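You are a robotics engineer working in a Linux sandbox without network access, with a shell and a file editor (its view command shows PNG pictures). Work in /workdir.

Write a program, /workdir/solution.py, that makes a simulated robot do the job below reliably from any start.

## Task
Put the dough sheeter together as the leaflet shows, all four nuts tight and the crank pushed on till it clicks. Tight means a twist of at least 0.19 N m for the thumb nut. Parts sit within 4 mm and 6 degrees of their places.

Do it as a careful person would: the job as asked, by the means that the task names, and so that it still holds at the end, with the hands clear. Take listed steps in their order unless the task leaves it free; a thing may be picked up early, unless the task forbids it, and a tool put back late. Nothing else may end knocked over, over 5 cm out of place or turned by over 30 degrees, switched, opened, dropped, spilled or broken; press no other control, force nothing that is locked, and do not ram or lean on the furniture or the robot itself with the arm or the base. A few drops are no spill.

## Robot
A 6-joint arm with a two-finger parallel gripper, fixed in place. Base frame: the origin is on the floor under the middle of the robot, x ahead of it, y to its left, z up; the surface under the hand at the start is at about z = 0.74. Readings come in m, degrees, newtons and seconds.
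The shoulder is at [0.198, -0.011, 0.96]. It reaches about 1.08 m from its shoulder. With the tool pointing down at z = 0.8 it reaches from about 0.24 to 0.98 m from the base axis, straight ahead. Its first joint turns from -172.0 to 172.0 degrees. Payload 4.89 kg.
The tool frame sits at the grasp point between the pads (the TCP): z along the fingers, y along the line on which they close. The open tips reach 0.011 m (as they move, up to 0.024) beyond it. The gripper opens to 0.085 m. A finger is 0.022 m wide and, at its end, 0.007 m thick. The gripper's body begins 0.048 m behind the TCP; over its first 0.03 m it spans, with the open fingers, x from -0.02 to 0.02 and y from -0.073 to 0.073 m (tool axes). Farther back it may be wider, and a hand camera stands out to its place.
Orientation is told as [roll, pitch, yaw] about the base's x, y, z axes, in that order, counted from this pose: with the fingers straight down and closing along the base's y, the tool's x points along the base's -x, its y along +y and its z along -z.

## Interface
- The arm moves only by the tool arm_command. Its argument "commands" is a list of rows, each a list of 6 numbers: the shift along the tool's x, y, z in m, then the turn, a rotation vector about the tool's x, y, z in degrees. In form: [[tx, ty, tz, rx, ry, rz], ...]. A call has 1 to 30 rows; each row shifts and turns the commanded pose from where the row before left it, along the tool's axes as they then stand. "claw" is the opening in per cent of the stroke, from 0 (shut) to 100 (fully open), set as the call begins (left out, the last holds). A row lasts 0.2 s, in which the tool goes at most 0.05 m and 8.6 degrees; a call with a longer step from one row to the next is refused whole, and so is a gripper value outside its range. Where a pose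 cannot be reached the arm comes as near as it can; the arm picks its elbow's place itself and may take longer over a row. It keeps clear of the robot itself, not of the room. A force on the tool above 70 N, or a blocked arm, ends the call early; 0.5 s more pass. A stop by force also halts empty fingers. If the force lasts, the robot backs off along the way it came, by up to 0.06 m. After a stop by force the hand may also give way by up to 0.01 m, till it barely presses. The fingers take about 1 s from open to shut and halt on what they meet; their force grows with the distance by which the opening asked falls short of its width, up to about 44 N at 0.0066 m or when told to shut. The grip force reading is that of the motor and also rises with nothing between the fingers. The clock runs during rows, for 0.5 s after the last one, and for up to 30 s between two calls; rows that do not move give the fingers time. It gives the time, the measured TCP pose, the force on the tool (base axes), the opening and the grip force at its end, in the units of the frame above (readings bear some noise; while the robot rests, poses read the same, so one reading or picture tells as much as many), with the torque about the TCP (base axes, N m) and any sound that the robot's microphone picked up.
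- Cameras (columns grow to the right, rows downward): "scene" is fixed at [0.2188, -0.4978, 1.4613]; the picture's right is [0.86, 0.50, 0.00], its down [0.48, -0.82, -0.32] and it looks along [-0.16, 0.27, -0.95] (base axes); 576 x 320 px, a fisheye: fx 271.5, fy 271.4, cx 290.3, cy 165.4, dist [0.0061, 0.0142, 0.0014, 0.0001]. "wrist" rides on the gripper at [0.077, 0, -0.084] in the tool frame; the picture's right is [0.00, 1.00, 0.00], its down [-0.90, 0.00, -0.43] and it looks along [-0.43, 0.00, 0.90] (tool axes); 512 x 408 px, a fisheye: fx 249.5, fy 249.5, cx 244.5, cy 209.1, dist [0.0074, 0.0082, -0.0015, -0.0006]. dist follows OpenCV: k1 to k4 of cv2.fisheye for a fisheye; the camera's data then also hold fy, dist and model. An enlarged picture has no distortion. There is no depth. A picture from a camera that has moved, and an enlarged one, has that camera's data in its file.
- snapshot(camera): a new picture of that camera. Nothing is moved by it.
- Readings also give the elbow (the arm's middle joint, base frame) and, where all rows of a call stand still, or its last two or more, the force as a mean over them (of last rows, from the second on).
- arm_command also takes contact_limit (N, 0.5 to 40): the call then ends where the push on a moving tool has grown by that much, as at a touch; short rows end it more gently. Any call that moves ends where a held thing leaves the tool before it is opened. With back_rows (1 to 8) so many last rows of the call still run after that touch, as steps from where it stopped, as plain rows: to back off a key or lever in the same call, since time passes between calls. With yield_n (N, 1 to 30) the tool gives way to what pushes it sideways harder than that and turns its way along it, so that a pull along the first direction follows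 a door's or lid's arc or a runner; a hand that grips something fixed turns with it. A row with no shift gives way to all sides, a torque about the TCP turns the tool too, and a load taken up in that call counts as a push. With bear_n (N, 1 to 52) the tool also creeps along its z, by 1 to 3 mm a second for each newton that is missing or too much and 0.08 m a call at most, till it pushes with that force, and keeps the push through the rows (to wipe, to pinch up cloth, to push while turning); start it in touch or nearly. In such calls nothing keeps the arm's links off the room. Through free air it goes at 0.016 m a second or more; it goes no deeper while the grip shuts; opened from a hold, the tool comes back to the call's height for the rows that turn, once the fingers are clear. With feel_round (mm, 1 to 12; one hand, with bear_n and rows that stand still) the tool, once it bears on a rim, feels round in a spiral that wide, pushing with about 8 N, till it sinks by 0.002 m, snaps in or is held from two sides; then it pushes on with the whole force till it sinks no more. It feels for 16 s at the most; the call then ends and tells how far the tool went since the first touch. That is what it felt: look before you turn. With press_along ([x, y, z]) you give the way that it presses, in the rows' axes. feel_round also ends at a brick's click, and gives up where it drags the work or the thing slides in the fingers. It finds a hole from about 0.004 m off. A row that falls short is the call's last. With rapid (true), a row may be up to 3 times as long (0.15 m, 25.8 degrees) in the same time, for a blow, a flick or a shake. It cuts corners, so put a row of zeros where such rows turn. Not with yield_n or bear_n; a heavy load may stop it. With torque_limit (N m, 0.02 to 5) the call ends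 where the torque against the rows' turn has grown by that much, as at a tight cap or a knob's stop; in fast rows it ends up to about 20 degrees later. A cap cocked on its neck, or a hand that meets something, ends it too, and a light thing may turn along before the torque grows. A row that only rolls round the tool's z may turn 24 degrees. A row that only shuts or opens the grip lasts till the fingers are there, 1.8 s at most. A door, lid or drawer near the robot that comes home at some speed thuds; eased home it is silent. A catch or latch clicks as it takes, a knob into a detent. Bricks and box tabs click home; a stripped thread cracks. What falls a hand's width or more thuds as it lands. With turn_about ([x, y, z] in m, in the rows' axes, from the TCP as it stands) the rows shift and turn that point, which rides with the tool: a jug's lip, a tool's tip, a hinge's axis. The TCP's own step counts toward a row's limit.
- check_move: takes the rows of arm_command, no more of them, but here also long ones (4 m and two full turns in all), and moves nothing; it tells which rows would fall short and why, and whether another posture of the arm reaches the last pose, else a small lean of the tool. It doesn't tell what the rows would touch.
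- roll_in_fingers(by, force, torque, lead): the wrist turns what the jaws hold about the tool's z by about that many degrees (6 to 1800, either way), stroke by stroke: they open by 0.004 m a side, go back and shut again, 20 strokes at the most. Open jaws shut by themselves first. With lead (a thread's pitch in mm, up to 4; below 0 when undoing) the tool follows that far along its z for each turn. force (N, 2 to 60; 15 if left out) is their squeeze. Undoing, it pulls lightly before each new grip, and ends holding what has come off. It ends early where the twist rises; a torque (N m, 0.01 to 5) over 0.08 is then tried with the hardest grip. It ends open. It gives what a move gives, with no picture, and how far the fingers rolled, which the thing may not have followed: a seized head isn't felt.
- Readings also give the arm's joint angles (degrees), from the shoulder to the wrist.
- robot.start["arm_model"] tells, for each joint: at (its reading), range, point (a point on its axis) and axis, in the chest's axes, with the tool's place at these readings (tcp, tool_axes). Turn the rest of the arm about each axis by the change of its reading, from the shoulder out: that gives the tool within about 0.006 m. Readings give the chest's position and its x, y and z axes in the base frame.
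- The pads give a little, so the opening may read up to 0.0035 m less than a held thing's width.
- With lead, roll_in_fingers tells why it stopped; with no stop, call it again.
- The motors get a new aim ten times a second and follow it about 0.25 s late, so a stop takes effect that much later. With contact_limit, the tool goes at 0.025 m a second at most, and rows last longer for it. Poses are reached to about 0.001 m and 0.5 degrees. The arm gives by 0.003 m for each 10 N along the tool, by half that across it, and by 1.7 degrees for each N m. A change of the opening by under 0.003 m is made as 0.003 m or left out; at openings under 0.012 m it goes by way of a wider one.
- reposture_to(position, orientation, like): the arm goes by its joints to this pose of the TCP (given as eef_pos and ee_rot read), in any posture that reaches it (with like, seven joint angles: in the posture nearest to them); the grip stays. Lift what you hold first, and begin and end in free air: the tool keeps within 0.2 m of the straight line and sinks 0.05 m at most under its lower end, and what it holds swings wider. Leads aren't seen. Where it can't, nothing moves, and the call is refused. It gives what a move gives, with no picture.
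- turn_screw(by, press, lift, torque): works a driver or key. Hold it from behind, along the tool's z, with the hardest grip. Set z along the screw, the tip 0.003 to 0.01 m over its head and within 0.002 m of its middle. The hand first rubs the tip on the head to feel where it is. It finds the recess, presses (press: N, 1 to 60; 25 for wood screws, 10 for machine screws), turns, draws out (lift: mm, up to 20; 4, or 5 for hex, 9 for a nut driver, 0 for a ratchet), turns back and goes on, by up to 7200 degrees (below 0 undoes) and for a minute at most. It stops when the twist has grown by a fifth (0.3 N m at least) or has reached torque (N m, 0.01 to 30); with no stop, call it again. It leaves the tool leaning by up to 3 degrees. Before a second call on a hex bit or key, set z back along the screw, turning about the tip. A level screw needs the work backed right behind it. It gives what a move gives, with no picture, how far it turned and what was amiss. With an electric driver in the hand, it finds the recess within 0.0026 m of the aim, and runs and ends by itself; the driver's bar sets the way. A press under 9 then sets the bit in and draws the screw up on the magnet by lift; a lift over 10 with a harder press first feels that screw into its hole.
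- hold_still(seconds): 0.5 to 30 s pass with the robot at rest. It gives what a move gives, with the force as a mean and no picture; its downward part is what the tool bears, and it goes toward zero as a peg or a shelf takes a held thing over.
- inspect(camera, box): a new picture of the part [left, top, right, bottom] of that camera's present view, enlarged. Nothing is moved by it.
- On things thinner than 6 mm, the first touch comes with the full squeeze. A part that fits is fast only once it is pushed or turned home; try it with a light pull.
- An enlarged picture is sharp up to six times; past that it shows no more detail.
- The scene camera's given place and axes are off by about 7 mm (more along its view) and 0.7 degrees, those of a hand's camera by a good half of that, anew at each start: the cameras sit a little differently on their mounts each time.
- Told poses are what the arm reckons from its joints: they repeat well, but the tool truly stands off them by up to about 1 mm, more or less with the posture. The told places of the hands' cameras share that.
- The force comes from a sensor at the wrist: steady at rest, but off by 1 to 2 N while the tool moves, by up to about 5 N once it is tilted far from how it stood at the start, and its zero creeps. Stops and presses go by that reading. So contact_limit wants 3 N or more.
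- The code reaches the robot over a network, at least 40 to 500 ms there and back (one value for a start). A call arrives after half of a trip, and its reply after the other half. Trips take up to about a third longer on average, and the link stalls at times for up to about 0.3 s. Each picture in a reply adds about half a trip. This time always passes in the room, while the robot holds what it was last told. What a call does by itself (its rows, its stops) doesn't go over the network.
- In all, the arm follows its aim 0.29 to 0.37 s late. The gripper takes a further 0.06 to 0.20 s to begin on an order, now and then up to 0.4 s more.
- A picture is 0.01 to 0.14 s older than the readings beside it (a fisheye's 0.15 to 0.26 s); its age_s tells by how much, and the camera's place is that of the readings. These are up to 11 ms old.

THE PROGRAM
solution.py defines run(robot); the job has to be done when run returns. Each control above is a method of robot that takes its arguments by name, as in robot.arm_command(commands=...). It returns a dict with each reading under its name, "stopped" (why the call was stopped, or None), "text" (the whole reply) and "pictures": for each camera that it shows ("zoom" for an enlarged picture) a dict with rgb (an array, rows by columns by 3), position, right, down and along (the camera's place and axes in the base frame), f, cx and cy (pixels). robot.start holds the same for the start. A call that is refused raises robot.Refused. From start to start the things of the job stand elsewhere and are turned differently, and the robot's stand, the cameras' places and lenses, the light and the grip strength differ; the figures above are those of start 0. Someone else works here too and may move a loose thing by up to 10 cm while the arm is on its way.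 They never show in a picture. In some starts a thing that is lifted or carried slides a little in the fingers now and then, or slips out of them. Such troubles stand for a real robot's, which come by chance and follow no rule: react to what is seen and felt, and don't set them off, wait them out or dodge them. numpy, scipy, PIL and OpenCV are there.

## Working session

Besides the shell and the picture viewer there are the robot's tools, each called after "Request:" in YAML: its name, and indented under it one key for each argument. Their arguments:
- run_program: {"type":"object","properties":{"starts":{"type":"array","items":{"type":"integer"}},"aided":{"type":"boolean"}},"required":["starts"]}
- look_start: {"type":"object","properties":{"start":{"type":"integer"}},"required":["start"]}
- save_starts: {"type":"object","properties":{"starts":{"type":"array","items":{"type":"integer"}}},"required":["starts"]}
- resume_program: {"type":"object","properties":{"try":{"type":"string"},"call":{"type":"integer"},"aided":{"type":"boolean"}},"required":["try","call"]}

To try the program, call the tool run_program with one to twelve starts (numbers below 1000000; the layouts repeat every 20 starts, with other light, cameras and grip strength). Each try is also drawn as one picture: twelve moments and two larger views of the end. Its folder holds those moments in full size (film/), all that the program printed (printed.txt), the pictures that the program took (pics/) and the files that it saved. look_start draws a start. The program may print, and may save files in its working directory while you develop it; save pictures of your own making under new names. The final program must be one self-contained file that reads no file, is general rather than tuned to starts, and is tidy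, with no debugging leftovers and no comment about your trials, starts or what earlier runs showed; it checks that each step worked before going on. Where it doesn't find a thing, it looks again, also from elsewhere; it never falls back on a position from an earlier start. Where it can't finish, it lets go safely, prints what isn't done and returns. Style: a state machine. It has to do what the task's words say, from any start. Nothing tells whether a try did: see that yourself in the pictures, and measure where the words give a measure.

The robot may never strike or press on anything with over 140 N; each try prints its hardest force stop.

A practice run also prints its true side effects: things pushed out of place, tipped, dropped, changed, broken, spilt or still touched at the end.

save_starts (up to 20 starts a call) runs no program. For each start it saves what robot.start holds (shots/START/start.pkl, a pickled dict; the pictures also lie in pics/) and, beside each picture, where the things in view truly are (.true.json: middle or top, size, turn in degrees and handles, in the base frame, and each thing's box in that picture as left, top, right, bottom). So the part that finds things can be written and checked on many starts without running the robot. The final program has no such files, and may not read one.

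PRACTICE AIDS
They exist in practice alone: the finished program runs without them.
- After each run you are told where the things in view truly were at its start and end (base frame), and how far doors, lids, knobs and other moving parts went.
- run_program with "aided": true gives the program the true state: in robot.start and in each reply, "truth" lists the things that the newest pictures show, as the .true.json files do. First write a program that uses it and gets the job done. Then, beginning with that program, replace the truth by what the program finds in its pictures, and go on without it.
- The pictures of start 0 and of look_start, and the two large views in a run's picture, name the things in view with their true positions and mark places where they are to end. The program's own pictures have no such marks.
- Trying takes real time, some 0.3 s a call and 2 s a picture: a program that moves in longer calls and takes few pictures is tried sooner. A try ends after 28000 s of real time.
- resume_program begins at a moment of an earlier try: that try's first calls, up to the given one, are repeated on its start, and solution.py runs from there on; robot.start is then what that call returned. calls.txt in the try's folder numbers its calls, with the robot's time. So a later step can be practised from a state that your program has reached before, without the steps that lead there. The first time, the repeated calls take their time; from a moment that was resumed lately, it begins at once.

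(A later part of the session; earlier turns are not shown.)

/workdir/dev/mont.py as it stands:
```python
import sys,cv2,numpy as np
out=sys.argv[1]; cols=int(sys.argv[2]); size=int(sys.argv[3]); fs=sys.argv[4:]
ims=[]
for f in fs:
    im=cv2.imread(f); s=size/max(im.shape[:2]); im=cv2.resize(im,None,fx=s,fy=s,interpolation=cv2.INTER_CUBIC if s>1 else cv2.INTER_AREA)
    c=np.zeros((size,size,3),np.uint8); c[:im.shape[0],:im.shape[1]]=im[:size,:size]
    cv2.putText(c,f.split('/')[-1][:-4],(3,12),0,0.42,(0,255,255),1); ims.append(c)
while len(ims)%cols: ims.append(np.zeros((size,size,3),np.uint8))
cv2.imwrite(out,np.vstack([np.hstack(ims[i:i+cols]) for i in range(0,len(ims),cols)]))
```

Request:
run_program:
  starts: [10,11,12,13,14,15,16,17,18,19]
  aided: true

```text
start 10: the program ran to its end; ended at 26 s after 25 calls; force stops 0; side effects: none; picture: runs/008_start10/film.png
truly, at the start (base frame, m): sheeter frame middle [0.518, -0.399, 0.811], turned -135.0 degrees; short bearing block middle [0.688, -0.477, 0.752], turned -160.0 degrees; tall bearing block middle [0.539, -0.216, 0.763], turned 155.0 degrees; clamp bar middle [0.711, -0.22, 0.751], turned -76.0 degrees; short bearing block middle [0.311, -0.308, 0.752], turned -23.0 degrees; tall bearing block middle [0.322, -0.391, 0.763], turned 146.0 degrees; clamp bar middle [0.502, -0.628, 0.751], turned 39.0 degrees; white roller middle [0.679, -0.124, 0.771], turned -44.0 degrees; blue roller middle [0.614, -0.071, 0.771], turned -44.0 degrees; green dough table middle [0.864, -0.178, 0.753], turned 120.0 degrees; white dough table middle [0.197, -0.57, 0.753], turned 149.0 degrees; finger guard middle [0.363, -0.698, 0.756], turned 166.0 degrees; thumb nut middle [0.653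, -0.303, 0.749], turned -73.0 degrees; thumb nut middle [0.735, -0.422, 0.749], turned -89.0 degrees; thumb nut middle [0.54, -0.562, 0.749], turned -4.0 degrees; thumb nut middle [0.432, -0.593, 0.749], turned 75.0 degrees
truly, at the end (base frame, m): sheeter frame middle [0.518, -0.399, 0.811], turned -135.0 degrees; short bearing block middle [0.688, -0.477, 0.752], turned -160.0 degrees; tall bearing block middle [0.539, -0.216, 0.763], turned 155.0 degrees; clamp bar middle [0.711, -0.22, 0.751], turned -76.0 degrees; short bearing block middle [0.311, -0.308, 0.752], turned -23.0 degrees; tall bearing block middle [0.322, -0.391, 0.763], turned 146.0 degrees; clamp bar middle [0.502, -0.628, 0.751], turned 39.0 degrees; white roller middle [0.679, -0.124, 0.771], turned -44.0 degrees; blue roller middle [0.614, -0.071, 0.771], turned -44.0 degrees; green dough table middle [0.864, -0.178, 0.753], turned 120.0 degrees; white dough table middle [0.197, -0.57, 0.753], turned 149.0 degrees; finger guard middle [0.363, -0.698, 0.756], turned 166.0 degrees; thumb nut middle [0.653, -0.303, 0.749], turned -73.0 degrees; thumb nut middle [0.735, -0.422, 0.749], turned -89.0 degrees; thumb nut middle [0.54, -0.562, 0.749], turned -4.0 degrees; thumb nut middle [0.432, -0.593, 0.749], turned 75.0 degrees
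go [ 0.5566 -0.0698  1.15  ] -> [ 0.5565 -0.0694  1.1505] [-0.1, -0.2, 0.0] F [-0.4, 0.0, -0.4] q [-23.4, -1.3, 0.0, 90.2, 89.1, 90.0, -23.4] w 0.0852 []
go [ 0.7354 -0.2828  1.13  ] -> [ 0.7353 -0.2838  1.1293] [0.0, 5.4, -45.2] F [0.7, 0.1, 0.1] q [-33.7, 37.5, 0.0, 40.4, 72.6, 89.0, 11.5] w 0.0852 []
go [ 0.6081 -0.1273  1.13  ] -> [ 0.6076 -0.1273  1.129 ] [0.1, 14.6, -44.8] F [0.5, -0.9, -0.7] q [-28.7, 15.2, 0.0, 72.3, 73.4, 85.8, 15.6] w 0.0852 []
go [ 0.3677 -0.3677  1.13  ] -> [ 0.3682 -0.3677  1.1306] [-0.1, 15.2, -45.1] F [0.7, -0.1, 0.1] q [-63.7, 5.0, 0.0, 84.2, 74.8, 94.9, -18.0] w 0.0852 []
go [ 0.5091 -0.5091  1.13  ] -> [ 0.5095 -0.5084  1.1308] [-0.1, 5.0, -44.9] F [0.2, 0.5, -0.3] q [-59.4, 27.7, 0.0, 55.9, 78.8, 91.3, -14.5] w 0.0852 []
go [ 0.3111 -0.7071  1.13  ] -> [ 0.3121 -0.7071  1.1303] [-0.1, 4.9, -44.9] F [0.1, -0.1, -0.3] q [-79.7, 40.9, 0.0, 34.8, 71.7, 92.9, -34.7] w 0.0852 []
go [ 0.1414 -0.594   1.13  ] -> [ 0.1405 -0.5938  1.1301] [0.3, 14.7, -44.9] F [0.3, -0.2, 0.4] q [-91.0, 20.1, 0.0, 66.5, 76.1, 100.3, -45.1] w 0.0852 []

start 11: the program ran to its end; ended at 28 s after 25 calls; force stops 0; side effects: none; picture: runs/008_start11/film.png
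truly, at the start (base frame, m): sheeter frame middle [0.469, -0.569, 0.811], turned -137.0 degrees; short bearing block middle [0.558, -0.288, 0.752], turned -53.0 degrees; tall bearing block middle [0.358, -0.333, 0.763], turned -6.0 degrees; clamp bar middle [0.544, -0.374, 0.751], turned -131.0 degrees; short bearing block middle [0.271, -0.552, 0.752], turned -159.0 degrees; tall bearing block middle [0.395, -0.703, 0.763], turned -27.0 degrees; clamp bar middle [0.375, -0.799, 0.751], turned 155.0 degrees; white roller middle [0.669, -0.192, 0.771], turned -45.0 degrees; blue roller middle [0.605, -0.137, 0.771], turned -45.0 degrees; green dough table middle [0.709, -0.297, 0.753], turned -136.0 degrees; white dough table middle [0.22, -0.747, 0.753], turned -146.0 degrees; finger guard middle [0.073, -0.692, 0.756], turned -157.0 degrees; thumb nut middle [0.4, -0.44, 0.749], turned -140.0 degrees; thumb nut middle [0.8, -0.391, 0.749], turned -142.0 degrees; thumb nut middle [0.186, -0.575, 0.749], turned 96.0 degrees; thumb nut middle [0.302, -0.882, 0.749], turned 3.0 degrees
truly, at the end (base frame, m): sheeter frame middle [0.469, -0.569, 0.811], turned -137.0 degrees; short bearing block middle [0.558, -0.288, 0.752], turned -53.0 degrees; tall bearing block middle [0.358, -0.333, 0.763], turned -6.0 degrees; clamp bar middle [0.544, -0.374, 0.751], turned -131.0 degrees; short bearing block middle [0.271, -0.552, 0.752], turned -159.0 degrees; tall bearing block middle [0.395, -0.703, 0.763], turned -27.0 degrees; clamp bar middle [0.375, -0.799, 0.751], turned 155.0 degrees; white roller middle [0.669, -0.192, 0.771], turned -45.0 degrees; blue roller middle [0.605, -0.137, 0.771], turned -45.0 degrees; green dough table middle [0.709, -0.297, 0.753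], turned -136.0 degrees; white dough table middle [0.22, -0.747, 0.753], turned -146.0 degrees; finger guard middle [0.073, -0.692, 0.756], turned -157.0 degrees; thumb nut middle [0.4, -0.44, 0.749], turned -140.0 degrees; thumb nut middle [0.8, -0.391, 0.749], turned -142.0 degrees; thumb nut middle [0.186, -0.575, 0.749], turned 96.0 degrees; thumb nut middle [0.302, -0.882, 0.749], turned 3.0 degrees
go [ 0.3147 -0.4488  1.15  ] -> [ 0.3148 -0.4489  1.15  ] [-0.1, 0.0, 0.0] F [0.6, 0.1, -0.3] q [-75.4, 0.8, 0.0, 88.2, 89.1, 90.0, -75.4] w 0.0851 []
go [ 0.1414 -0.594   1.13  ] -> [ 0.1408 -0.5941  1.1301] [0.0, 14.9, -45.0] F [-0.1, -0.4, -0.3] q [-90.8, 20.2, 0.0, 66.5, 76.1, 100.7, -44.9] w 0.0851 []
go [ 0.3111 -0.7071  1.13  ] -> [ 0.3119 -0.7065  1.1287] [0.3, 5.3, -44.8] F [0.0, -0.3, -0.6] q [-79.8, 41.2, 0.0, 34.4, 71.1, 92.8, -34.8] w 0.0851 []
go [ 0.5091 -0.5091  1.13  ] -> [ 0.5085 -0.5102  1.1288] [0.0, 5.1, -44.9] F [-0.1, -0.4, -0.2] q [-59.6, 27.9, 0.0, 55.8, 78.7, 91.3, -14.6] w 0.0851 []
go [ 0.3677 -0.3677  1.13  ] -> [ 0.3694 -0.3663  1.1298] [-0.2, 14.7, -45.4] F [0.3, 0.5, 0.1] q [-63.6, 4.6, 0.0, 84.7, 75.5, 94.8, -17.7] w 0.0851 []
go [ 0.6081 -0.1273  1.13  ] -> [ 0.6077 -0.1282  1.1296] [0.0, 15.1, -45.1] F [0.4, -0.1, -0.4] q [-28.8, 15.5, 0.0, 71.8, 72.8, 85.8, 15.8] w 0.0851 []
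go [ 0.7354 -0.2828  1.13  ] -> [ 0.7356 -0.2815  1.1298] [-0.1, 5.0, -44.9] F [0.1, 0.3, -0.5] q [-33.5, 37.1, 0.0, 41.0, 73.2, 89.1, 11.4] w 0.0851 []

start 12: the program ran to its end; ended at 22 s after 25 calls; force stops 0; side effects: none; picture: runs/008_start12/film.png
truly, at the start (base frame, m): sheeter frame middle [0.383, -0.435, 0.811], turned -135.0 degrees; short bearing block middle [0.339, -0.248, 0.752], turned -156.0 degrees; tall bearing block middle [0.521, -0.36, 0.763], turned -50.0 degrees; clamp bar middle [0.6, -0.383, 0.751], turned -2.0 degrees; short bearing block middle [0.117, -0.528, 0.752], turned 100.0 degrees; tall bearing block middle [0.201, -0.401, 0.763], turned -32.0 degrees; clamp bar middle [0.201, -0.49, 0.751], turned -153.0 degrees; white roller middle [0.55, -0.094, 0.771], turned -35.0 degrees; blue roller middle [0.478, -0.051, 0.771], turned -35.0 degrees; green dough table middle [0.692, -0.192, 0.753], turned -38.0 degrees; white dough table middle [0.243, -0.694, 0.753], turned -79.0 degrees; finger guard middle [-0.011, -0.522, 0.756], turned -128.0 degrees; thumb nut middle [0.578, -0.228, 0.749], turned 19.0 degrees; thumb nut middle [0.479, -0.258, 0.749], turned 92.0 degrees; thumb nut middle [0.404, -0.605, 0.749], turned 74.0 degrees; thumb nut middle [0.07, -0.695, 0.749], turned -124.0 degrees
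truly, at the end (base frame, m): sheeter frame middle [0.383, -0.435, 0.811], turned -135.0 degrees; short bearing block middle [0.339, -0.248, 0.752], turned -156.0 degrees; tall bearing block middle [0.521, -0.36, 0.763], turned -50.0 degrees; clamp bar middle [0.6, -0.383, 0.751], turned -2.0 degrees; short bearing block middle [0.117, -0.528, 0.752], turned 100.0 degrees; tall bearing block middle [0.201, -0.401, 0.763], turned -32.0 degrees; clamp bar middle [0.201, -0.49, 0.751], turned -153.0 degrees; white roller middle [0.55, -0.094, 0.771], turned -35.0 degrees; blue roller middle [0.478, -0.051, 0.771], turned -35.0 degrees; green dough table middle [0.692, -0.192, 0.753], turned -38.0 degrees; white dough table middle [0.243, -0.694, 0.753], turned -79.0 degrees; finger guard middle [-0.011, -0.522, 0.756], turned -128.0 degrees; thumb nut middle [0.578, -0.228, 0.749], turned 19.0 degrees; thumb nut middle [0.479, -0.258, 0.749], turned 92.0 degrees; thumb nut middle [0.404, -0.605, 0.749], turned 74.0 degrees; thumb nut middle [0.07, -0.695, 0.749], turned -124.0 degrees
go [ 0.3937 -0.2705  1.15  ] -> [ 0.3937 -0.2704  1.1498] [-0.2, -0.1, 0.0] F [-0.1, 0.0, -0.3] q [-57.2, -11.5, 0.0, 99.2, 88.0, 90.0, -57.1] w 0.0853 []
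go [ 0.7354 -0.2828  1.13  ] -> [ 0.7352 -0.2835  1.1295] [0.0, 5.3, -45.0] F [0.2, -0.2, -0.6] q [-33.7, 37.4, 0.0, 40.5, 72.7, 89.0, 11.3] w 0.0853 []
go [ 0.6081 -0.1273  1.13  ] -> [ 0.6079 -0.1265  1.1297] [0.0, 14.6, -45.0] F [0.2, 0.2, -0.8] q [-28.6, 15.3, 0.0, 72.1, 73.3, 85.9, 15.9] w 0.0853 []
go [ 0.3677 -0.3677  1.13  ] -> [ 0.3678 -0.3682  1.1311] [0.1, 14.9, -45.1] F [0.2, -0.1, -0.5] q [-63.9, 4.9, 0.0, 84.3, 75.0, 94.7, -18.2] w 0.0853 []
go [ 0.5091 -0.5091  1.13  ] -> [ 0.5103 -0.5091  1.1278] [-0.1, 5.6, -45.1] F [0.2, 0.2, -0.3] q [-59.3, 28.3, 0.0, 55.3, 78.2, 91.5, -14.2] w 0.0853 []
go [ 0.3111 -0.7071  1.13  ] -> [ 0.3098 -0.7075  1.1299] [0.0, 4.7, -45.0] F [0.0, -0.1, -0.5] q [-79.9, 40.5, 0.0, 35.6, 72.3, 92.7, -34.9] w 0.0853 []
go [ 0.1414 -0.594   1.13  ] -> [ 0.1416 -0.5944  1.1305] [0.1, 14.9, -45.0] F [0.7, 0.2, -0.2] q [-90.8, 20.3, 0.0, 66.2, 75.9, 100.6, -44.8] w 0.0853 []

start 13: the program ran to its end; ended at 31 s after 25 calls; force stops 0; side effects: none; picture: runs/008_start13/film.png
truly, at the start (base frame, m): sheeter frame middle [0.474, -0.382, 0.811], turned -136.0 degrees; short bearing block middle [0.323, -0.295, 0.752], turned 111.0 degrees; tall bearing block middle [0.546, -0.254, 0.763], turned 19.0 degrees; clamp bar middle [0.648, -0.428, 0.751], turned -179.0 degrees; short bearing block middle [0.275, -0.359, 0.752], turned -110.0 degrees; tall bearing block middle [0.545, -0.511, 0.763], turned -114.0 degrees; clamp bar middle [0.449, -0.634, 0.751], turned 142.0 degrees; white roller middle [0.705, -0.029, 0.771], turned -28.0 degrees; blue roller middle [0.627, 0.003, 0.771], turned -28.0 degrees; green dough table middle [0.824, -0.177, 0.753], turned -134.0 degrees; white dough table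 middle [0.226, -0.551, 0.753], turned 44.0 degrees; finger guard middle [0.171, -0.442, 0.756], turned -127.0 degrees; thumb nut middle [0.472, -0.19, 0.749], turned -65.0 degrees; thumb nut middle [0.678, -0.303, 0.749], turned -142.0 degrees; thumb nut middle [0.312, -0.45, 0.749], turned 70.0 degrees; thumb nut middle [0.342, -0.591, 0.749], turned 180.0 degrees
truly, at the end (base frame, m): sheeter frame middle [0.474, -0.382, 0.811], turned -136.0 degrees; short bearing block middle [0.323, -0.295, 0.752], turned 111.0 degrees; tall bearing block middle [0.546, -0.254, 0.763], turned 19.0 degrees; clamp bar middle [0.648, -0.428, 0.751], turned -179.0 degrees; short bearing block middle [0.275, -0.359, 0.752], turned -110.0 degrees; tall bearing block middle [0.545, -0.511, 0.763], turned -114.0 degrees; clamp bar middle [0.449, -0.634, 0.751], turned 142.0 degrees; white roller middle [0.705, -0.029, 0.771], turned -28.0 degrees; blue roller middle [0.627, 0.003, 0.771], turned -28.0 degrees; green dough table middle [0.824, -0.177, 0.753], turned -134.0 degrees; white dough table middle [0.226, -0.551, 0.753], turned 44.0 degrees; finger guard middle [0.171, -0.442, 0.756], turned -127.0 degrees; thumb nut middle [0.472, -0.19, 0.749], turned -65.0 degrees; thumb nut middle [0.678, -0.303, 0.749], turned -142.0 degrees; thumb nut middle [0.312, -0.45, 0.749], turned 70.0 degrees; thumb nut middle [0.342, -0.591, 0.749], turned 180.0 degrees
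go [ 0.2848 -0.5079  1.15  ] -> [ 0.2845 -0.5078  1.1501] [0.0, 0.0, 0.0] F [1.0, -0.7, -0.6] q [-80.1, 6.3, 0.0, 82.3, 88.6, 90.0, -80.1] w 0.0851 []
go [ 0.1414 -0.594   1.13  ] -> [ 0.1411 -0.5939  1.1299] [0.0, 15.1, -45.1] F [0.3, -0.9, 0.1] q [-90.7, 20.3, 0.0, 66.3, 75.9, 100.8, -44.6] w 0.0851 []
go [ 0.3111 -0.7071  1.13  ] -> [ 0.312  -0.7069  1.1302] [-0.2, 5.1, -44.9] F [-0.4, -0.1, 0.1] q [-79.7, 41.0, 0.0, 34.6, 71.5, 93.1, -34.6] w 0.0851 []
go [ 0.5091 -0.5091  1.13  ] -> [ 0.5088 -0.5094  1.1313] [0.2, 5.1, -44.9] F [0.4, -0.7, 0.6] q [-59.6, 27.8, 0.0, 55.6, 78.4, 91.1, -14.7] w 0.0851 []
go [ 0.3677 -0.3677  1.13  ] -> [ 0.3686 -0.368   1.129 ] [0.2, 14.8, -44.9] F [0.8, -1.0, -0.2] q [-63.9, 4.9, 0.0, 84.6, 75.3, 94.5, -18.3] w 0.0851 []
go [ 0.6081 -0.1273  1.13  ] -> [ 0.6083 -0.1273  1.1286] [0.0, 14.8, -45.0] F [-0.1, -0.4, -0.3] q [-28.7, 15.4, 0.0, 72.1, 73.3, 85.9, 15.8] w 0.0851 []
go [ 0.7354 -0.2828  1.13  ] -> [ 0.7346 -0.2835  1.1296] [-0.3, 5.2, -45.0] F [-0.1, -0.3, -0.2] q [-33.6, 37.3, 0.0, 40.6, 72.8, 89.2, 11.4] w 0.0851 []

start 14: the program ran to its end; ended at 23 s after 25 calls; force stops 0; side effects: none; picture: runs/008_start14/film.png
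truly, at the start (base frame, m): sheeter frame middle [0.413, -0.465, 0.811], turned 55.0 degrees; short bearing block middle [0.103, -0.39, 0.752], turned 129.0 degrees; tall bearing block middle [0.388, -0.26, 0.763], turned 130.0 degrees; clamp bar middle [0.311, -0.271, 0.751], turned 143.0 degrees; short bearing block middle [0.08, -0.443, 0.752], turned -32.0 degrees; tall bearing block middle [0.261, -0.685, 0.763], turned -24.0 degrees; clamp bar middle [0.187, -0.48, 0.751], turned -21.0 degrees; white roller middle [0.494, -0.15, 0.771], turned -46.0 degrees; blue roller middle [0.43, -0.095, 0.771], turned -46.0 degrees; green dough table middle [0.774, -0.262, 0.753], turned 13.0 degrees; white dough table middle [0.125, -0.646, 0.753], turned -115.0 degrees; finger guard middle [-0.017, -0.546, 0.756], turned -168.0 degrees; thumb nut middle [0.625, -0.381, 0.749], turned 27.0 degrees; thumb nut middle [0.616, -0.293, 0.749], turned -62.0 degrees; thumb nut middle [0.291, -0.61, 0.749], turned 121.0 degrees; thumb nut middle [0.345, -0.702, 0.749], turned -163.0 degrees
truly, at the end (base frame, m): sheeter frame middle [0.413, -0.465, 0.811], turned 55.0 degrees; short bearing block middle [0.103, -0.39, 0.752], turned 129.0 degrees; tall bearing block middle [0.388, -0.26, 0.763], turned 130.0 degrees; clamp bar middle [0.311, -0.271, 0.751], turned 143.0 degrees; short bearing block middle [0.08, -0.443, 0.752], turned -32.0 degrees; tall bearing block middle [0.261, -0.685, 0.763], turned -24.0 degrees; clamp bar middle [0.187, -0.48, 0.751], turned -21.0 degrees; white roller middle [0.494, -0.15, 0.771], turned -46.0 degrees; blue roller middle [0.43, -0.095, 0.771], turned -46.0 degrees; green dough table middle [0.774, -0.262, 0.753], turned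 13.0 degrees; white dough table middle [0.125, -0.646, 0.753], turned -115.0 degrees; finger guard middle [-0.017, -0.546, 0.756], turned -168.0 degrees; thumb nut middle [0.625, -0.381, 0.749], turned 27.0 degrees; thumb nut middle [0.616, -0.293, 0.749], turned -62.0 degrees; thumb nut middle [0.291, -0.61, 0.749], turned 121.0 degrees; thumb nut middle [0.345, -0.702, 0.749], turned -163.0 degrees
go [ 0.4454 -0.4278  1.15  ] -> [ 0.4456 -0.4276  1.1503] [0.0, 0.0, 0.0] F [0.0, 0.5, 0.0] q [-61.4, 9.2, 0.0, 78.9, 88.2, 90.0, -61.4] w 0.0851 []
go [ 0.7354 -0.2828  1.13  ] -> [ 0.7353 -0.2827  1.13  ] [0.1, 5.0, -45.2] F [-0.5, -0.2, -0.2] q [-33.6, 37.1, 0.0, 41.0, 73.2, 88.9, 11.5] w 0.0851 []
go [ 0.6081 -0.1273  1.13  ] -> [ 0.6076 -0.1279  1.1298] [0.0, 15.1, -44.8] F [-0.8, 0.6, -0.2] q [-28.7, 15.6, 0.0, 71.6, 72.6, 85.9, 15.5] w 0.0851 []
go [ 0.3677 -0.3677  1.13  ] -> [ 0.3671 -0.3679  1.1309] [0.1, 15.0, -44.9] F [-0.3, -0.2, -0.6] q [-63.9, 4.8, 0.0, 84.3, 75.0, 94.7, -18.4] w 0.0851 []
go [ 0.5091 -0.5091  1.13  ] -> [ 0.5095 -0.5087  1.1297] [-0.1, 5.1, -44.9] F [-0.1, 0.0, -0.2] q [-59.4, 27.8, 0.0, 55.9, 78.7, 91.3, -14.5] w 0.0851 []
go [ 0.3111 -0.7071  1.13  ] -> [ 0.3116 -0.7064  1.1304] [0.0, 5.0, -44.9] F [-0.3, 0.3, 0.0] q [-79.7, 40.7, 0.0, 35.0, 71.7, 92.9, -34.8] w 0.0851 []
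go [ 0.1414 -0.594   1.13  ] -> [ 0.1403 -0.5939  1.1288] [0.0, 14.6, -45.3] F [-0.4, -0.3, -0.4] q [-91.0, 20.0, 0.0, 66.9, 76.6, 100.4, -44.8] w 0.0851 []

start 15: the program ran to its end; ended at 24 s after 25 calls; force stops 0; side effects: none; picture: runs/008_start15/film.png
truly, at the start (base frame, m): sheeter frame middle [0.638, -0.406, 0.811], turned 45.0 degrees; short bearing block middle [0.509, -0.302, 0.752], turned 106.0 degrees; tall bearing block middle [0.328, -0.43, 0.763], turned -75.0 degrees; clamp bar middle [0.421, -0.283, 0.751], turned -140.0 degrees; short bearing block middle [0.312, -0.523, 0.752], turned -128.0 degrees; tall bearing block middle [0.467, -0.456, 0.763], turned -131.0 degrees; clamp bar middle [0.515, -0.677, 0.751], turned -180.0 degrees; white roller middle [0.742, -0.159, 0.771], turned -48.0 degrees; blue roller middle [0.681, -0.102, 0.771], turned -48.0 degrees; green dough table middle [0.782, -0.255, 0.753], turned 43.0 degrees; white dough table middle [0.405, -0.812, 0.753], turned -62.0 degrees; finger guard middle [0.21, -0.614, 0.756], turned 26.0 degrees; thumb nut middle [0.889, -0.349, 0.749], turned -34.0 degrees; thumb nut middle [0.551, -0.237, 0.749], turned -101.0 degrees; thumb nut middle [0.494, -0.539, 0.749], turned -118.0 degrees; thumb nut middle [0.413, -0.602, 0.749], turned -70.0 degrees
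truly, at the end (base frame, m): sheeter frame middle [0.638, -0.406, 0.811], turned 45.0 degrees; short bearing block middle [0.509, -0.302, 0.752], turned 106.0 degrees; tall bearing block middle [0.328, -0.43, 0.763], turned -75.0 degrees; clamp bar middle [0.421, -0.283, 0.751], turned -140.0 degrees; short bearing block middle [0.312, -0.523, 0.752], turned -128.0 degrees; tall bearing block middle [0.467, -0.456, 0.763], turned -131.0 degrees; clamp bar middle [0.515, -0.677, 0.751], turned -180.0 degrees; white roller middle [0.742, -0.159, 0.771], turned -48.0 degrees; blue roller middle [0.681, -0.102, 0.771], turned -48.0 degrees; green dough table middle [0.782, -0.255, 0.753], turned 43.0 degrees; white dough table middle [0.405, -0.812, 0.753], turned -62.0 degrees; finger guard middle [0.21, -0.614, 0.756], turned 26.0 degrees; thumb nut middle [0.889, -0.349, 0.749], turned -34.0 degrees; thumb nut middle [0.551, -0.237, 0.749], turned -101.0 degrees; thumb nut middle [0.494, -0.539, 0.749], turned -118.0 degrees; thumb nut middle [0.413, -0.602, 0.749], turned -70.0 degrees
go [0.56   0.0268 1.15  ] -> [0.5599 0.027  1.1502] [0.0, -0.1, -0.1] F [0.2, 0.2, -0.1] q [-12.4, -1.4, 0.0, 90.3, 89.0, 90.0, -12.4] w 0.0853 []
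go [ 0.7354 -0.2828  1.13  ] -> [ 0.7351 -0.2827  1.1295] [-0.2, 5.3, -45.0] F [-0.3, -0.2, 0.4] q [-33.5, 37.4, 0.0, 40.6, 72.8, 89.1, 11.4] w 0.0853 []
go [ 0.6081 -0.1273  1.13  ] -> [ 0.6087 -0.1274  1.1292] [0.1, 14.7, -44.9] F [0.5, 0.3, 0.1] q [-28.7, 15.4, 0.0, 72.0, 73.3, 85.8, 15.7] w 0.0853 []
go [ 0.3677 -0.3677  1.13  ] -> [ 0.3668 -0.3671  1.1303] [-0.1, 15.0, -45.2] F [0.1, 0.4, 0.3] q [-63.8, 4.7, 0.0, 84.5, 75.1, 94.8, -18.1] w 0.0853 []
go [ 0.5091 -0.5091  1.13  ] -> [ 0.51   -0.5086  1.1296] [0.2, 5.2, -45.0] F [-0.3, 0.3, -0.3] q [-59.5, 27.9, 0.0, 55.7, 78.5, 91.1, -14.4] w 0.0853 []
go [ 0.3111 -0.7071  1.13  ] -> [ 0.3132 -0.7071  1.1304] [0.0, 4.8, -45.0] F [0.0, 0.4, 0.1] q [-79.7, 40.9, 0.0, 34.8, 71.8, 92.8, -34.6] w 0.0853 []
go [ 0.1414 -0.594   1.13  ] -> [ 0.1397 -0.5948  1.1304] [0.1, 15.0, -45.0] F [0.2, 0.3, 0.2] q [-90.9, 20.3, 0.0, 66.1, 75.8, 100.7, -44.9] w 0.0853 []

start 16: the program ran to its end; ended at 22 s after 25 calls; force stops 0; side effects: none; picture: runs/008_start16/film.png
truly, at the start (base frame, m): sheeter frame middle [0.565, -0.405, 0.811], turned -145.0 degrees; short bearing block middle [0.595, -0.204, 0.752], turned -110.0 degrees; tall bearing block middle [0.793, -0.377, 0.763], turned -170.0 degrees; clamp bar middle [0.495, -0.177, 0.751], turned -173.0 degrees; short bearing block middle [0.375, -0.381, 0.752], turned 55.0 degrees; tall bearing block middle [0.475, -0.59, 0.763], turned 34.0 degrees; clamp bar middle [0.373, -0.691, 0.751], turned 149.0 degrees; white roller middle [0.688, -0.097, 0.771], turned -55.0 degrees; blue roller middle [0.634, -0.033, 0.771], turned -55.0 degrees; green dough table middle [0.892, -0.156, 0.753], turned -103.0 degrees; white dough table middle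 [0.211, -0.659, 0.753], turned 146.0 degrees; finger guard middle [0.165, -0.463, 0.756], turned 64.0 degrees; thumb nut middle [0.331, -0.446, 0.749], turned 154.0 degrees; thumb nut middle [0.339, -0.538, 0.749], turned 78.0 degrees; sheeter crank middle [0.4, -0.279, 0.751], turned -54.0 degrees; roller rest middle [0.661, -0.066, 0.757], turned -145.0 degrees
truly, at the end (base frame, m): sheeter frame middle [0.565, -0.405, 0.811], turned -145.0 degrees; short bearing block middle [0.595, -0.204, 0.752], turned -110.0 degrees; tall bearing block middle [0.793, -0.377, 0.763], turned -170.0 degrees; clamp bar middle [0.495, -0.177, 0.751], turned -173.0 degrees; short bearing block middle [0.375, -0.381, 0.752], turned 55.0 degrees; tall bearing block middle [0.475, -0.59, 0.763], turned 34.0 degrees; clamp bar middle [0.373, -0.691, 0.751], turned 149.0 degrees; white roller middle [0.688, -0.097, 0.771], turned -55.0 degrees; blue roller middle [0.634, -0.033, 0.771], turned -55.0 degrees; green dough table middle [0.892, -0.156, 0.753], turned -103.0 degrees; white dough table middle [0.211, -0.659, 0.753], turned 146.0 degrees; finger guard middle [0.165, -0.463, 0.756], turned 64.0 degrees; thumb nut middle [0.682, -0.494, 0.749], turned 152.0 degrees; thumb nut middle [0.857, -0.306, 0.749], turned 72.0 degrees; thumb nut middle [0.331, -0.446, 0.749], turned 154.0 degrees; thumb nut middle [0.339, -0.538, 0.749], turned 78.0 degrees
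go [0.5605 0.0052 1.15  ] -> [0.5605 0.0053 1.1499] [0.0, -0.1, 0.0] F [-0.1, -0.3, -0.8] q [-14.9, -1.3, 0.0, 90.3, 89.0, 90.0, -14.9] w 0.0851 []
go [ 0.7354 -0.2828  1.13  ] -> [ 0.7351 -0.2831  1.1296] [-0.2, 5.3, -45.1] F [1.1, 0.0, -0.3] q [-33.6, 37.4, 0.0, 40.5, 72.7, 89.1, 11.5] w 0.0851 []
go [ 0.6081 -0.1273  1.13  ] -> [ 0.6084 -0.1268  1.1296] [0.2, 14.7, -45.0] F [0.8, -0.3, 0.4] q [-28.7, 15.3, 0.0, 72.0, 73.2, 85.7, 15.8] w 0.0851 []
go [ 0.3677 -0.3677  1.13  ] -> [ 0.3674 -0.3682  1.1308] [0.2, 14.9, -45.1] F [0.0, -0.3, 0.7] q [-64.0, 4.9, 0.0, 84.3, 75.0, 94.6, -18.3] w 0.0851 []
go [ 0.5091 -0.5091  1.13  ] -> [ 0.5108 -0.5085  1.1292] [-0.3, 5.3, -44.8] F [0.4, -0.2, -0.6] q [-59.2, 28.0, 0.0, 55.6, 78.6, 91.6, -14.4] w 0.0851 []
go [ 0.3111 -0.7071  1.13  ] -> [ 0.3107 -0.7071  1.1294] [0.2, 4.7, -44.8] F [0.4, -0.2, -0.8] q [-79.9, 40.6, 0.0, 35.4, 72.1, 92.5, -35.1] w 0.0851 []
go [ 0.1414 -0.594   1.13  ] -> [ 0.1417 -0.5933  1.131 ] [0.0, 15.0, -45.1] F [-0.2, -0.7, 0.7] q [-90.7, 20.2, 0.0, 66.3, 75.9, 100.7, -44.6] w 0.0851 []

start 17: the program ran to its end; ended at 27 s after 25 calls; force stops 0; side effects: none; picture: runs/008_start17/film.png
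truly, at the start (base frame, m): sheeter frame middle [0.588, -0.49, 0.811], turned -148.0 degrees; short bearing block middle [0.632, -0.319, 0.752], turned -54.0 degrees; tall bearing block middle [0.754, -0.437, 0.763], turned -33.0 degrees; clamp bar middle [0.543, -0.249, 0.751], turned -72.0 degrees; short bearing block middle [0.573, -0.711, 0.752], turned -95.0 degrees; tall bearing block middle [0.403, -0.583, 0.763], turned -105.0 degrees; clamp bar middle [0.473, -0.648, 0.751], turned -160.0 degrees; white roller middle [0.789, -0.158, 0.771], turned -29.0 degrees; blue roller middle [0.711, -0.124, 0.771], turned -29.0 degrees; green dough table middle [0.944, -0.287, 0.753], turned -75.0 degrees; white dough table middle [0.255, -0.763, 0.753], turned 44.0 degrees; finger guard middle [0.159, -0.695, 0.756], turned -147.0 degrees; thumb nut middle [0.805, -0.399, 0.749], turned 99.0 degrees; thumb nut middle [0.753, -0.321, 0.749], turned 81.0 degrees; thumb nut middle [0.639, -0.652, 0.749], turned 45.0 degrees; thumb nut middle [0.376, -0.795, 0.749], turned 164.0 degrees
truly, at the end (base frame, m): sheeter frame middle [0.588, -0.49, 0.811], turned -148.0 degrees; short bearing block middle [0.632, -0.319, 0.752], turned -54.0 degrees; tall bearing block middle [0.754, -0.437, 0.763], turned -33.0 degrees; clamp bar middle [0.543, -0.249, 0.751], turned -72.0 degrees; short bearing block middle [0.573, -0.711, 0.752], turned -95.0 degrees; tall bearing block middle [0.403, -0.583, 0.763], turned -105.0 degrees; clamp bar middle [0.473, -0.648, 0.751], turned -160.0 degrees; white roller middle [0.789, -0.158, 0.771], turned -29.0 degrees; blue roller middle [0.711, -0.124, 0.771], turned -29.0 degrees; green dough table middle [0.944, -0.287,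 0.753], turned -75.0 degrees; white dough table middle [0.255, -0.763, 0.753], turned 44.0 degrees; finger guard middle [0.159, -0.695, 0.756], turned -147.0 degrees; thumb nut middle [0.805, -0.399, 0.749], turned 99.0 degrees; thumb nut middle [0.753, -0.321, 0.749], turned 81.0 degrees; thumb nut middle [0.639, -0.652, 0.749], turned 45.0 degrees; thumb nut middle [0.376, -0.795, 0.749], turned 164.0 degrees
go [ 0.6125 -0.0999  1.15  ] -> [ 0.6123 -0.1     1.15  ] [-0.1, -0.1, 0.0] F [-0.4, -0.2, -0.4] q [-24.0, 7.1, 0.0, 81.4, 88.6, 90.0, -24.0] w 0.0851 []
go [ 0.7354 -0.2828  1.13  ] -> [ 0.7352 -0.2827  1.1295] [-0.1, 5.0, -45.1] F [0.0, 0.2, 0.2] q [-33.5, 37.0, 0.0, 41.2, 73.4, 89.1, 11.5] w 0.0851 []
go [ 0.6081 -0.1273  1.13  ] -> [ 0.608  -0.127   1.1308] [0.3, 15.0, -44.9] F [0.4, -1.2, 0.7] q [-28.8, 15.4, 0.0, 71.8, 72.8, 85.6, 15.6] w 0.0851 []
go [ 0.3677 -0.3677  1.13  ] -> [ 0.3676 -0.3684  1.1307] [0.2, 15.1, -45.0] F [-0.3, -0.3, -0.1] q [-63.9, 5.0, 0.0, 84.1, 74.8, 94.7, -18.3] w 0.0851 []
go [ 0.5091 -0.5091  1.13  ] -> [ 0.5106 -0.5088  1.1304] [-0.2, 5.1, -45.0] F [-0.4, -0.2, 0.0] q [-59.3, 27.9, 0.0, 55.6, 78.6, 91.4, -14.2] w 0.0851 []
go [ 0.3111 -0.7071  1.13  ] -> [ 0.311  -0.7071  1.1304] [-0.2, 5.0, -45.0] F [0.8, -0.5, -0.1] q [-79.8, 40.9, 0.0, 34.8, 71.6, 93.0, -34.6] w 0.0851 []
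go [ 0.1414 -0.594   1.13  ] -> [ 0.1407 -0.5941  1.1294] [0.2, 14.8, -45.0] F [0.8, -0.7, -0.6] q [-90.9, 20.2, 0.0, 66.4, 76.1, 100.5, -44.9] w 0.0851 []

start 18: the program ran to its end; ended at 20 s after 25 calls; force stops 0; side effects: none; picture: runs/008_start18/film.png
truly, at the start (base frame, m): sheeter frame middle [0.47, -0.563, 0.811], turned 144.0 degrees; short bearing block middle [0.468, -0.362, 0.752], turned 53.0 degrees; tall bearing block middle [0.653, -0.458, 0.763], turned -22.0 degrees; clamp bar middle [0.59, -0.407, 0.751], turned 12.0 degrees; short bearing block middle [0.205, -0.483, 0.752], turned 94.0 degrees; tall bearing block middle [0.411, -0.812, 0.763], turned 114.0 degrees; clamp bar middle [0.323, -0.625, 0.751], turned -135.0 degrees; white roller middle [0.632, -0.21, 0.771], turned -44.0 degrees; blue roller middle [0.567, -0.156, 0.771], turned -44.0 degrees; green dough table middle [0.845, -0.375, 0.753], turned 114.0 degrees; white dough table middle [0.245, -0.724, 0.753], turned -133.0 degrees; finger guard middle [0.106, -0.644, 0.756], turned -172.0 degrees; thumb nut middle [0.706, -0.396, 0.749], turned 134.0 degrees; thumb nut middle [0.416, -0.338, 0.749], turned -71.0 degrees; thumb nut middle [0.349, -0.781, 0.749], turned 119.0 degrees; thumb nut middle [0.453, -0.747, 0.749], turned -160.0 degrees
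truly, at the end (base frame, m): sheeter frame middle [0.47, -0.563, 0.811], turned 144.0 degrees; short bearing block middle [0.468, -0.362, 0.752], turned 53.0 degrees; tall bearing block middle [0.653, -0.458, 0.763], turned -22.0 degrees; clamp bar middle [0.59, -0.407, 0.751], turned 12.0 degrees; short bearing block middle [0.205, -0.483, 0.752], turned 94.0 degrees; tall bearing block middle [0.411, -0.812, 0.763], turned 114.0 degrees; clamp bar middle [0.323, -0.625, 0.751], turned -135.0 degrees; white roller middle [0.632, -0.21, 0.771], turned -44.0 degrees; blue roller middle [0.567, -0.156, 0.771], turned -44.0 degrees; green dough table middle [0.845, -0.375, 0.753], turned 114.0 degrees; white dough table middle [0.245, -0.724, 0.753], turned -133.0 degrees; finger guard middle [0.106, -0.644, 0.756], turned -172.0 degrees; thumb nut middle [0.706, -0.396, 0.749], turned 134.0 degrees; thumb nut middle [0.416, -0.338, 0.749], turned -71.0 degrees; thumb nut middle [0.349, -0.781, 0.749], turned 119.0 degrees; thumb nut middle [0.453, -0.747, 0.749], turned -160.0 degrees
go [ 0.6302 -0.0082  1.15  ] -> [ 0.63   -0.0083  1.1496] [0.0, 0.0, 0.0] F [0.1, -0.1, 0.2] q [-14.4, 8.4, 0.0, 79.9, 88.4, 90.0, -14.4] w 0.0851 []
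go [ 0.7354 -0.2828  1.13  ] -> [ 0.7352 -0.2831  1.1292] [0.1, 5.3, -45.1] F [0.4, 0.3, 0.5] q [-33.7, 37.3, 0.0, 40.7, 72.9, 88.9, 11.4] w 0.0851 []
go [ 0.6081 -0.1273  1.13  ] -> [ 0.6079 -0.1271  1.1296] [-0.2, 14.6, -45.0] F [1.4, 0.3, 1.2] q [-28.6, 15.3, 0.0, 72.1, 73.3, 86.1, 15.9] w 0.0851 []
go [ 0.3677 -0.3677  1.13  ] -> [ 0.3673 -0.3688  1.1295] [0.1, 15.1, -45.1] F [1.2, 0.6, 0.3] q [-63.9, 5.0, 0.0, 84.3, 75.0, 94.7, -18.3] w 0.0851 []
go [ 0.5091 -0.5091  1.13  ] -> [ 0.5107 -0.5083  1.1304] [0.1, 5.1, -45.0] F [0.1, -1.1, 0.3] q [-59.4, 27.9, 0.0, 55.7, 78.6, 91.1, -14.4] w 0.0851 []
go [ 0.3111 -0.7071  1.13  ] -> [ 0.3109 -0.7074  1.1307] [0.3, 5.0, -45.0] F [0.7, 0.6, 0.6] q [-79.9, 41.0, 0.0, 34.5, 71.3, 92.6, -34.8] w 0.0851 []
go [ 0.1414 -0.594   1.13  ] -> [ 0.141  -0.5947  1.1286] [-0.3, 14.7, -44.9] F [1.5, 0.6, 0.8] q [-90.8, 20.0, 0.0, 67.0, 76.9, 100.7, -45.0] w 0.0851 []

start 19: the program ran to its end; ended at 53 s after 49 calls; force stops 0; side effects: none; picture: runs/008_start19/film.png
truly, at the start (base frame, m): sheeter frame middle [0.434, -0.428, 0.811], turned -133.0 degrees; short bearing block middle [0.449, -0.08, 0.752], turned 29.0 degrees; tall bearing block middle [0.392, -0.191, 0.763], turned -150.0 degrees; clamp bar middle [0.632, -0.248, 0.751], turned -30.0 degrees; short bearing block middle [0.303, -0.554, 0.752], turned 4.0 degrees; tall bearing block middle [0.051, -0.491, 0.763], turned 50.0 degrees; clamp bar middle [0.248, -0.411, 0.751], turned 114.0 degrees; white roller middle [0.601, -0.178, 0.771], turned -50.0 degrees; blue roller middle [0.542, -0.117, 0.771], turned -50.0 degrees; green dough table middle [0.804, -0.242, 0.753], turned -108.0 degrees; white dough table middle [0.171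, -0.619, 0.753], turned 57.0 degrees; finger guard middle [0.088, -0.541, 0.756], turned -135.0 degrees; thumb nut middle [0.377, -0.582, 0.749], turned 118.0 degrees; thumb nut middle [0.493, -0.569, 0.749], turned -123.0 degrees; thumb nut middle [0.396, -0.638, 0.749], turned -161.0 degrees; thumb nut middle [0.145, -0.399, 0.749], turned -121.0 degrees
truly, at the end (base frame, m): sheeter frame middle [0.434, -0.428, 0.811], turned -133.0 degrees; short bearing block middle [0.449, -0.08, 0.752], turned 29.0 degrees; tall bearing block middle [0.392, -0.191, 0.763], turned -150.0 degrees; clamp bar middle [0.632, -0.248, 0.751], turned -30.0 degrees; short bearing block middle [0.303, -0.554, 0.752], turned 4.0 degrees; tall bearing block middle [0.051, -0.491, 0.763], turned 50.0 degrees; clamp bar middle [0.248, -0.411, 0.751], turned 114.0 degrees; white roller middle [0.601, -0.178, 0.771], turned -50.0 degrees; blue roller middle [0.542, -0.117, 0.771], turned -50.0 degrees; green dough table middle [0.804, -0.242, 0.753], turned -108.0 degrees; white dough table middle [0.171, -0.619, 0.753], turned 57.0 degrees; finger guard middle [0.088, -0.541, 0.756], turned -135.0 degrees; thumb nut middle [0.377, -0.582, 0.749], turned 118.0 degrees; thumb nut middle [0.493, -0.569, 0.749], turned -123.0 degrees; thumb nut middle [0.396, -0.638, 0.749], turned -161.0 degrees; thumb nut middle [0.145, -0.399, 0.749], turned -121.0 degrees
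go [ 0.2268 -0.5676  1.15  ] -> [ 0.2269 -0.5675  1.1502] [-0.1, 0.0, 0.0] F [-0.2, 0.0, -0.5] q [-86.7, 11.4, 0.0, 76.3, 87.8, 90.0, -86.7] w 0.0851 []
go [ 0.1414 -0.594   1.13  ] -> [ 0.1411 -0.5935  1.1295] [0.1, 15.1, -44.7] F [-0.2, 0.2, 0.6] q [-90.7, 20.3, 0.0, 66.4, 75.9, 100.7, -45.0] w 0.0851 []
go [ 0.3111 -0.7071  1.13  ] -> [ 0.3111 -0.7085  1.1299] [-0.1, 5.1, -45.3] F [-0.5, 0.3, 0.1] q [-79.8, 41.2, 0.0, 34.3, 71.4, 92.9, -34.4] w 0.0851 []
go [ 0.5091 -0.5091  1.13  ] -> [ 0.5093 -0.5085  1.1305] [-0.2, 4.9, -45.3] F [-0.3, 0.1, 0.4] q [-59.4, 27.6, 0.0, 56.1, 78.9, 91.4, -14.1] w 0.0851 []
go [ 0.3677 -0.3677  1.13  ] -> [ 0.3661 -0.3688  1.1299] [0.2, 14.8, -44.8] F [-0.4, -0.1, 0.4] q [-64.1, 4.8, 0.0, 84.5, 75.2, 94.7, -18.7] w 0.0851 []
go [ 0.6081 -0.1273  1.13  ] -> [ 0.6076 -0.1259  1.1303] [0.1, 15.0, -44.7] F [-0.5, -0.2, 0.2] q [-28.6, 15.4, 0.0, 71.8, 72.8, 85.8, 15.6] w 0.0851 []
go [ 0.7354 -0.2828  1.13  ] -> [ 0.7346 -0.2834  1.1288] [-0.1, 5.4, -44.9] F [-0.6, 0.2, 0.1] q [-33.6, 37.3, 0.0, 40.8, 72.8, 89.1, 11.2] w 0.0851 []
go [ 0.56 -0.56  1.05] -> [ 0.5596 -0.5593  1.051 ] [0.0, -60.1, -20.0] F [3.0, 0.6, -4.0] q [-71.7, 25.6, 0.0, 103.0, 175.8, 47.2, -32.2] w 0.0851 []
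go [ 0.56 -0.56  1.05] -> [ 0.5594 -0.5593  1.0506] [0.0, 0.1, 69.7] F [0.0, -0.1, 0.1] q [-58.5, 35.4, 0.0, 56.7, 92.1, 90.1, -128.2] w 0.0851 []
go [ 0.56 -0.56  1.05] -> [ 0.5604 -0.5608  1.0492] [-0.1, 0.0, -19.9] F [0.2, -0.2, 0.2] q [-58.5, 35.7, 0.0, 56.4, 92.1, 90.1, -38.6] w 0.0851 []
go [ 0.56 -0.56  1.05] -> [ 0.5595 -0.5593  1.0505] [0.1, -60.1, -20.3] F [2.4, 0.4, -3.7] q [-71.6, 25.6, 0.0, 103.1, 176.1, 47.4, -31.9] w 0.0224 []
go [ 0.56 -0.56  1.05] -> [ 0.5601 -0.5596  1.0505] [-0.1, 0.0, 70.3] F [0.3, -0.1, 0.4] q [-58.5, 35.4, 0.0, 56.6, 92.1, 89.9, -128.8] w 0.0224 []
go [ 0.56 -0.56  1.05] -> [ 0.5599 -0.5598  1.0506] [-0.2, 0.0, -19.9] F [0.1, 0.0, 0.2] q [-58.5, 35.4, 0.0, 56.6, 92.2, 90.2, -38.6] w 0.0224 []
```

```bash
cd /workdir; python3 dev/mont.py pics/m.png 3 576 runs/008_start19/s{0,1,2,3,4,5}.png; python3 dev/mont.py pics/m2.png 3 512 runs/007_start2/f{0,1,2,3,4,5}.png; python3 dev/mont.py pics/m3.png 3 512 runs/007_start2/z{0,1,2,3,4,5}.png
```

```text
(no output)
```

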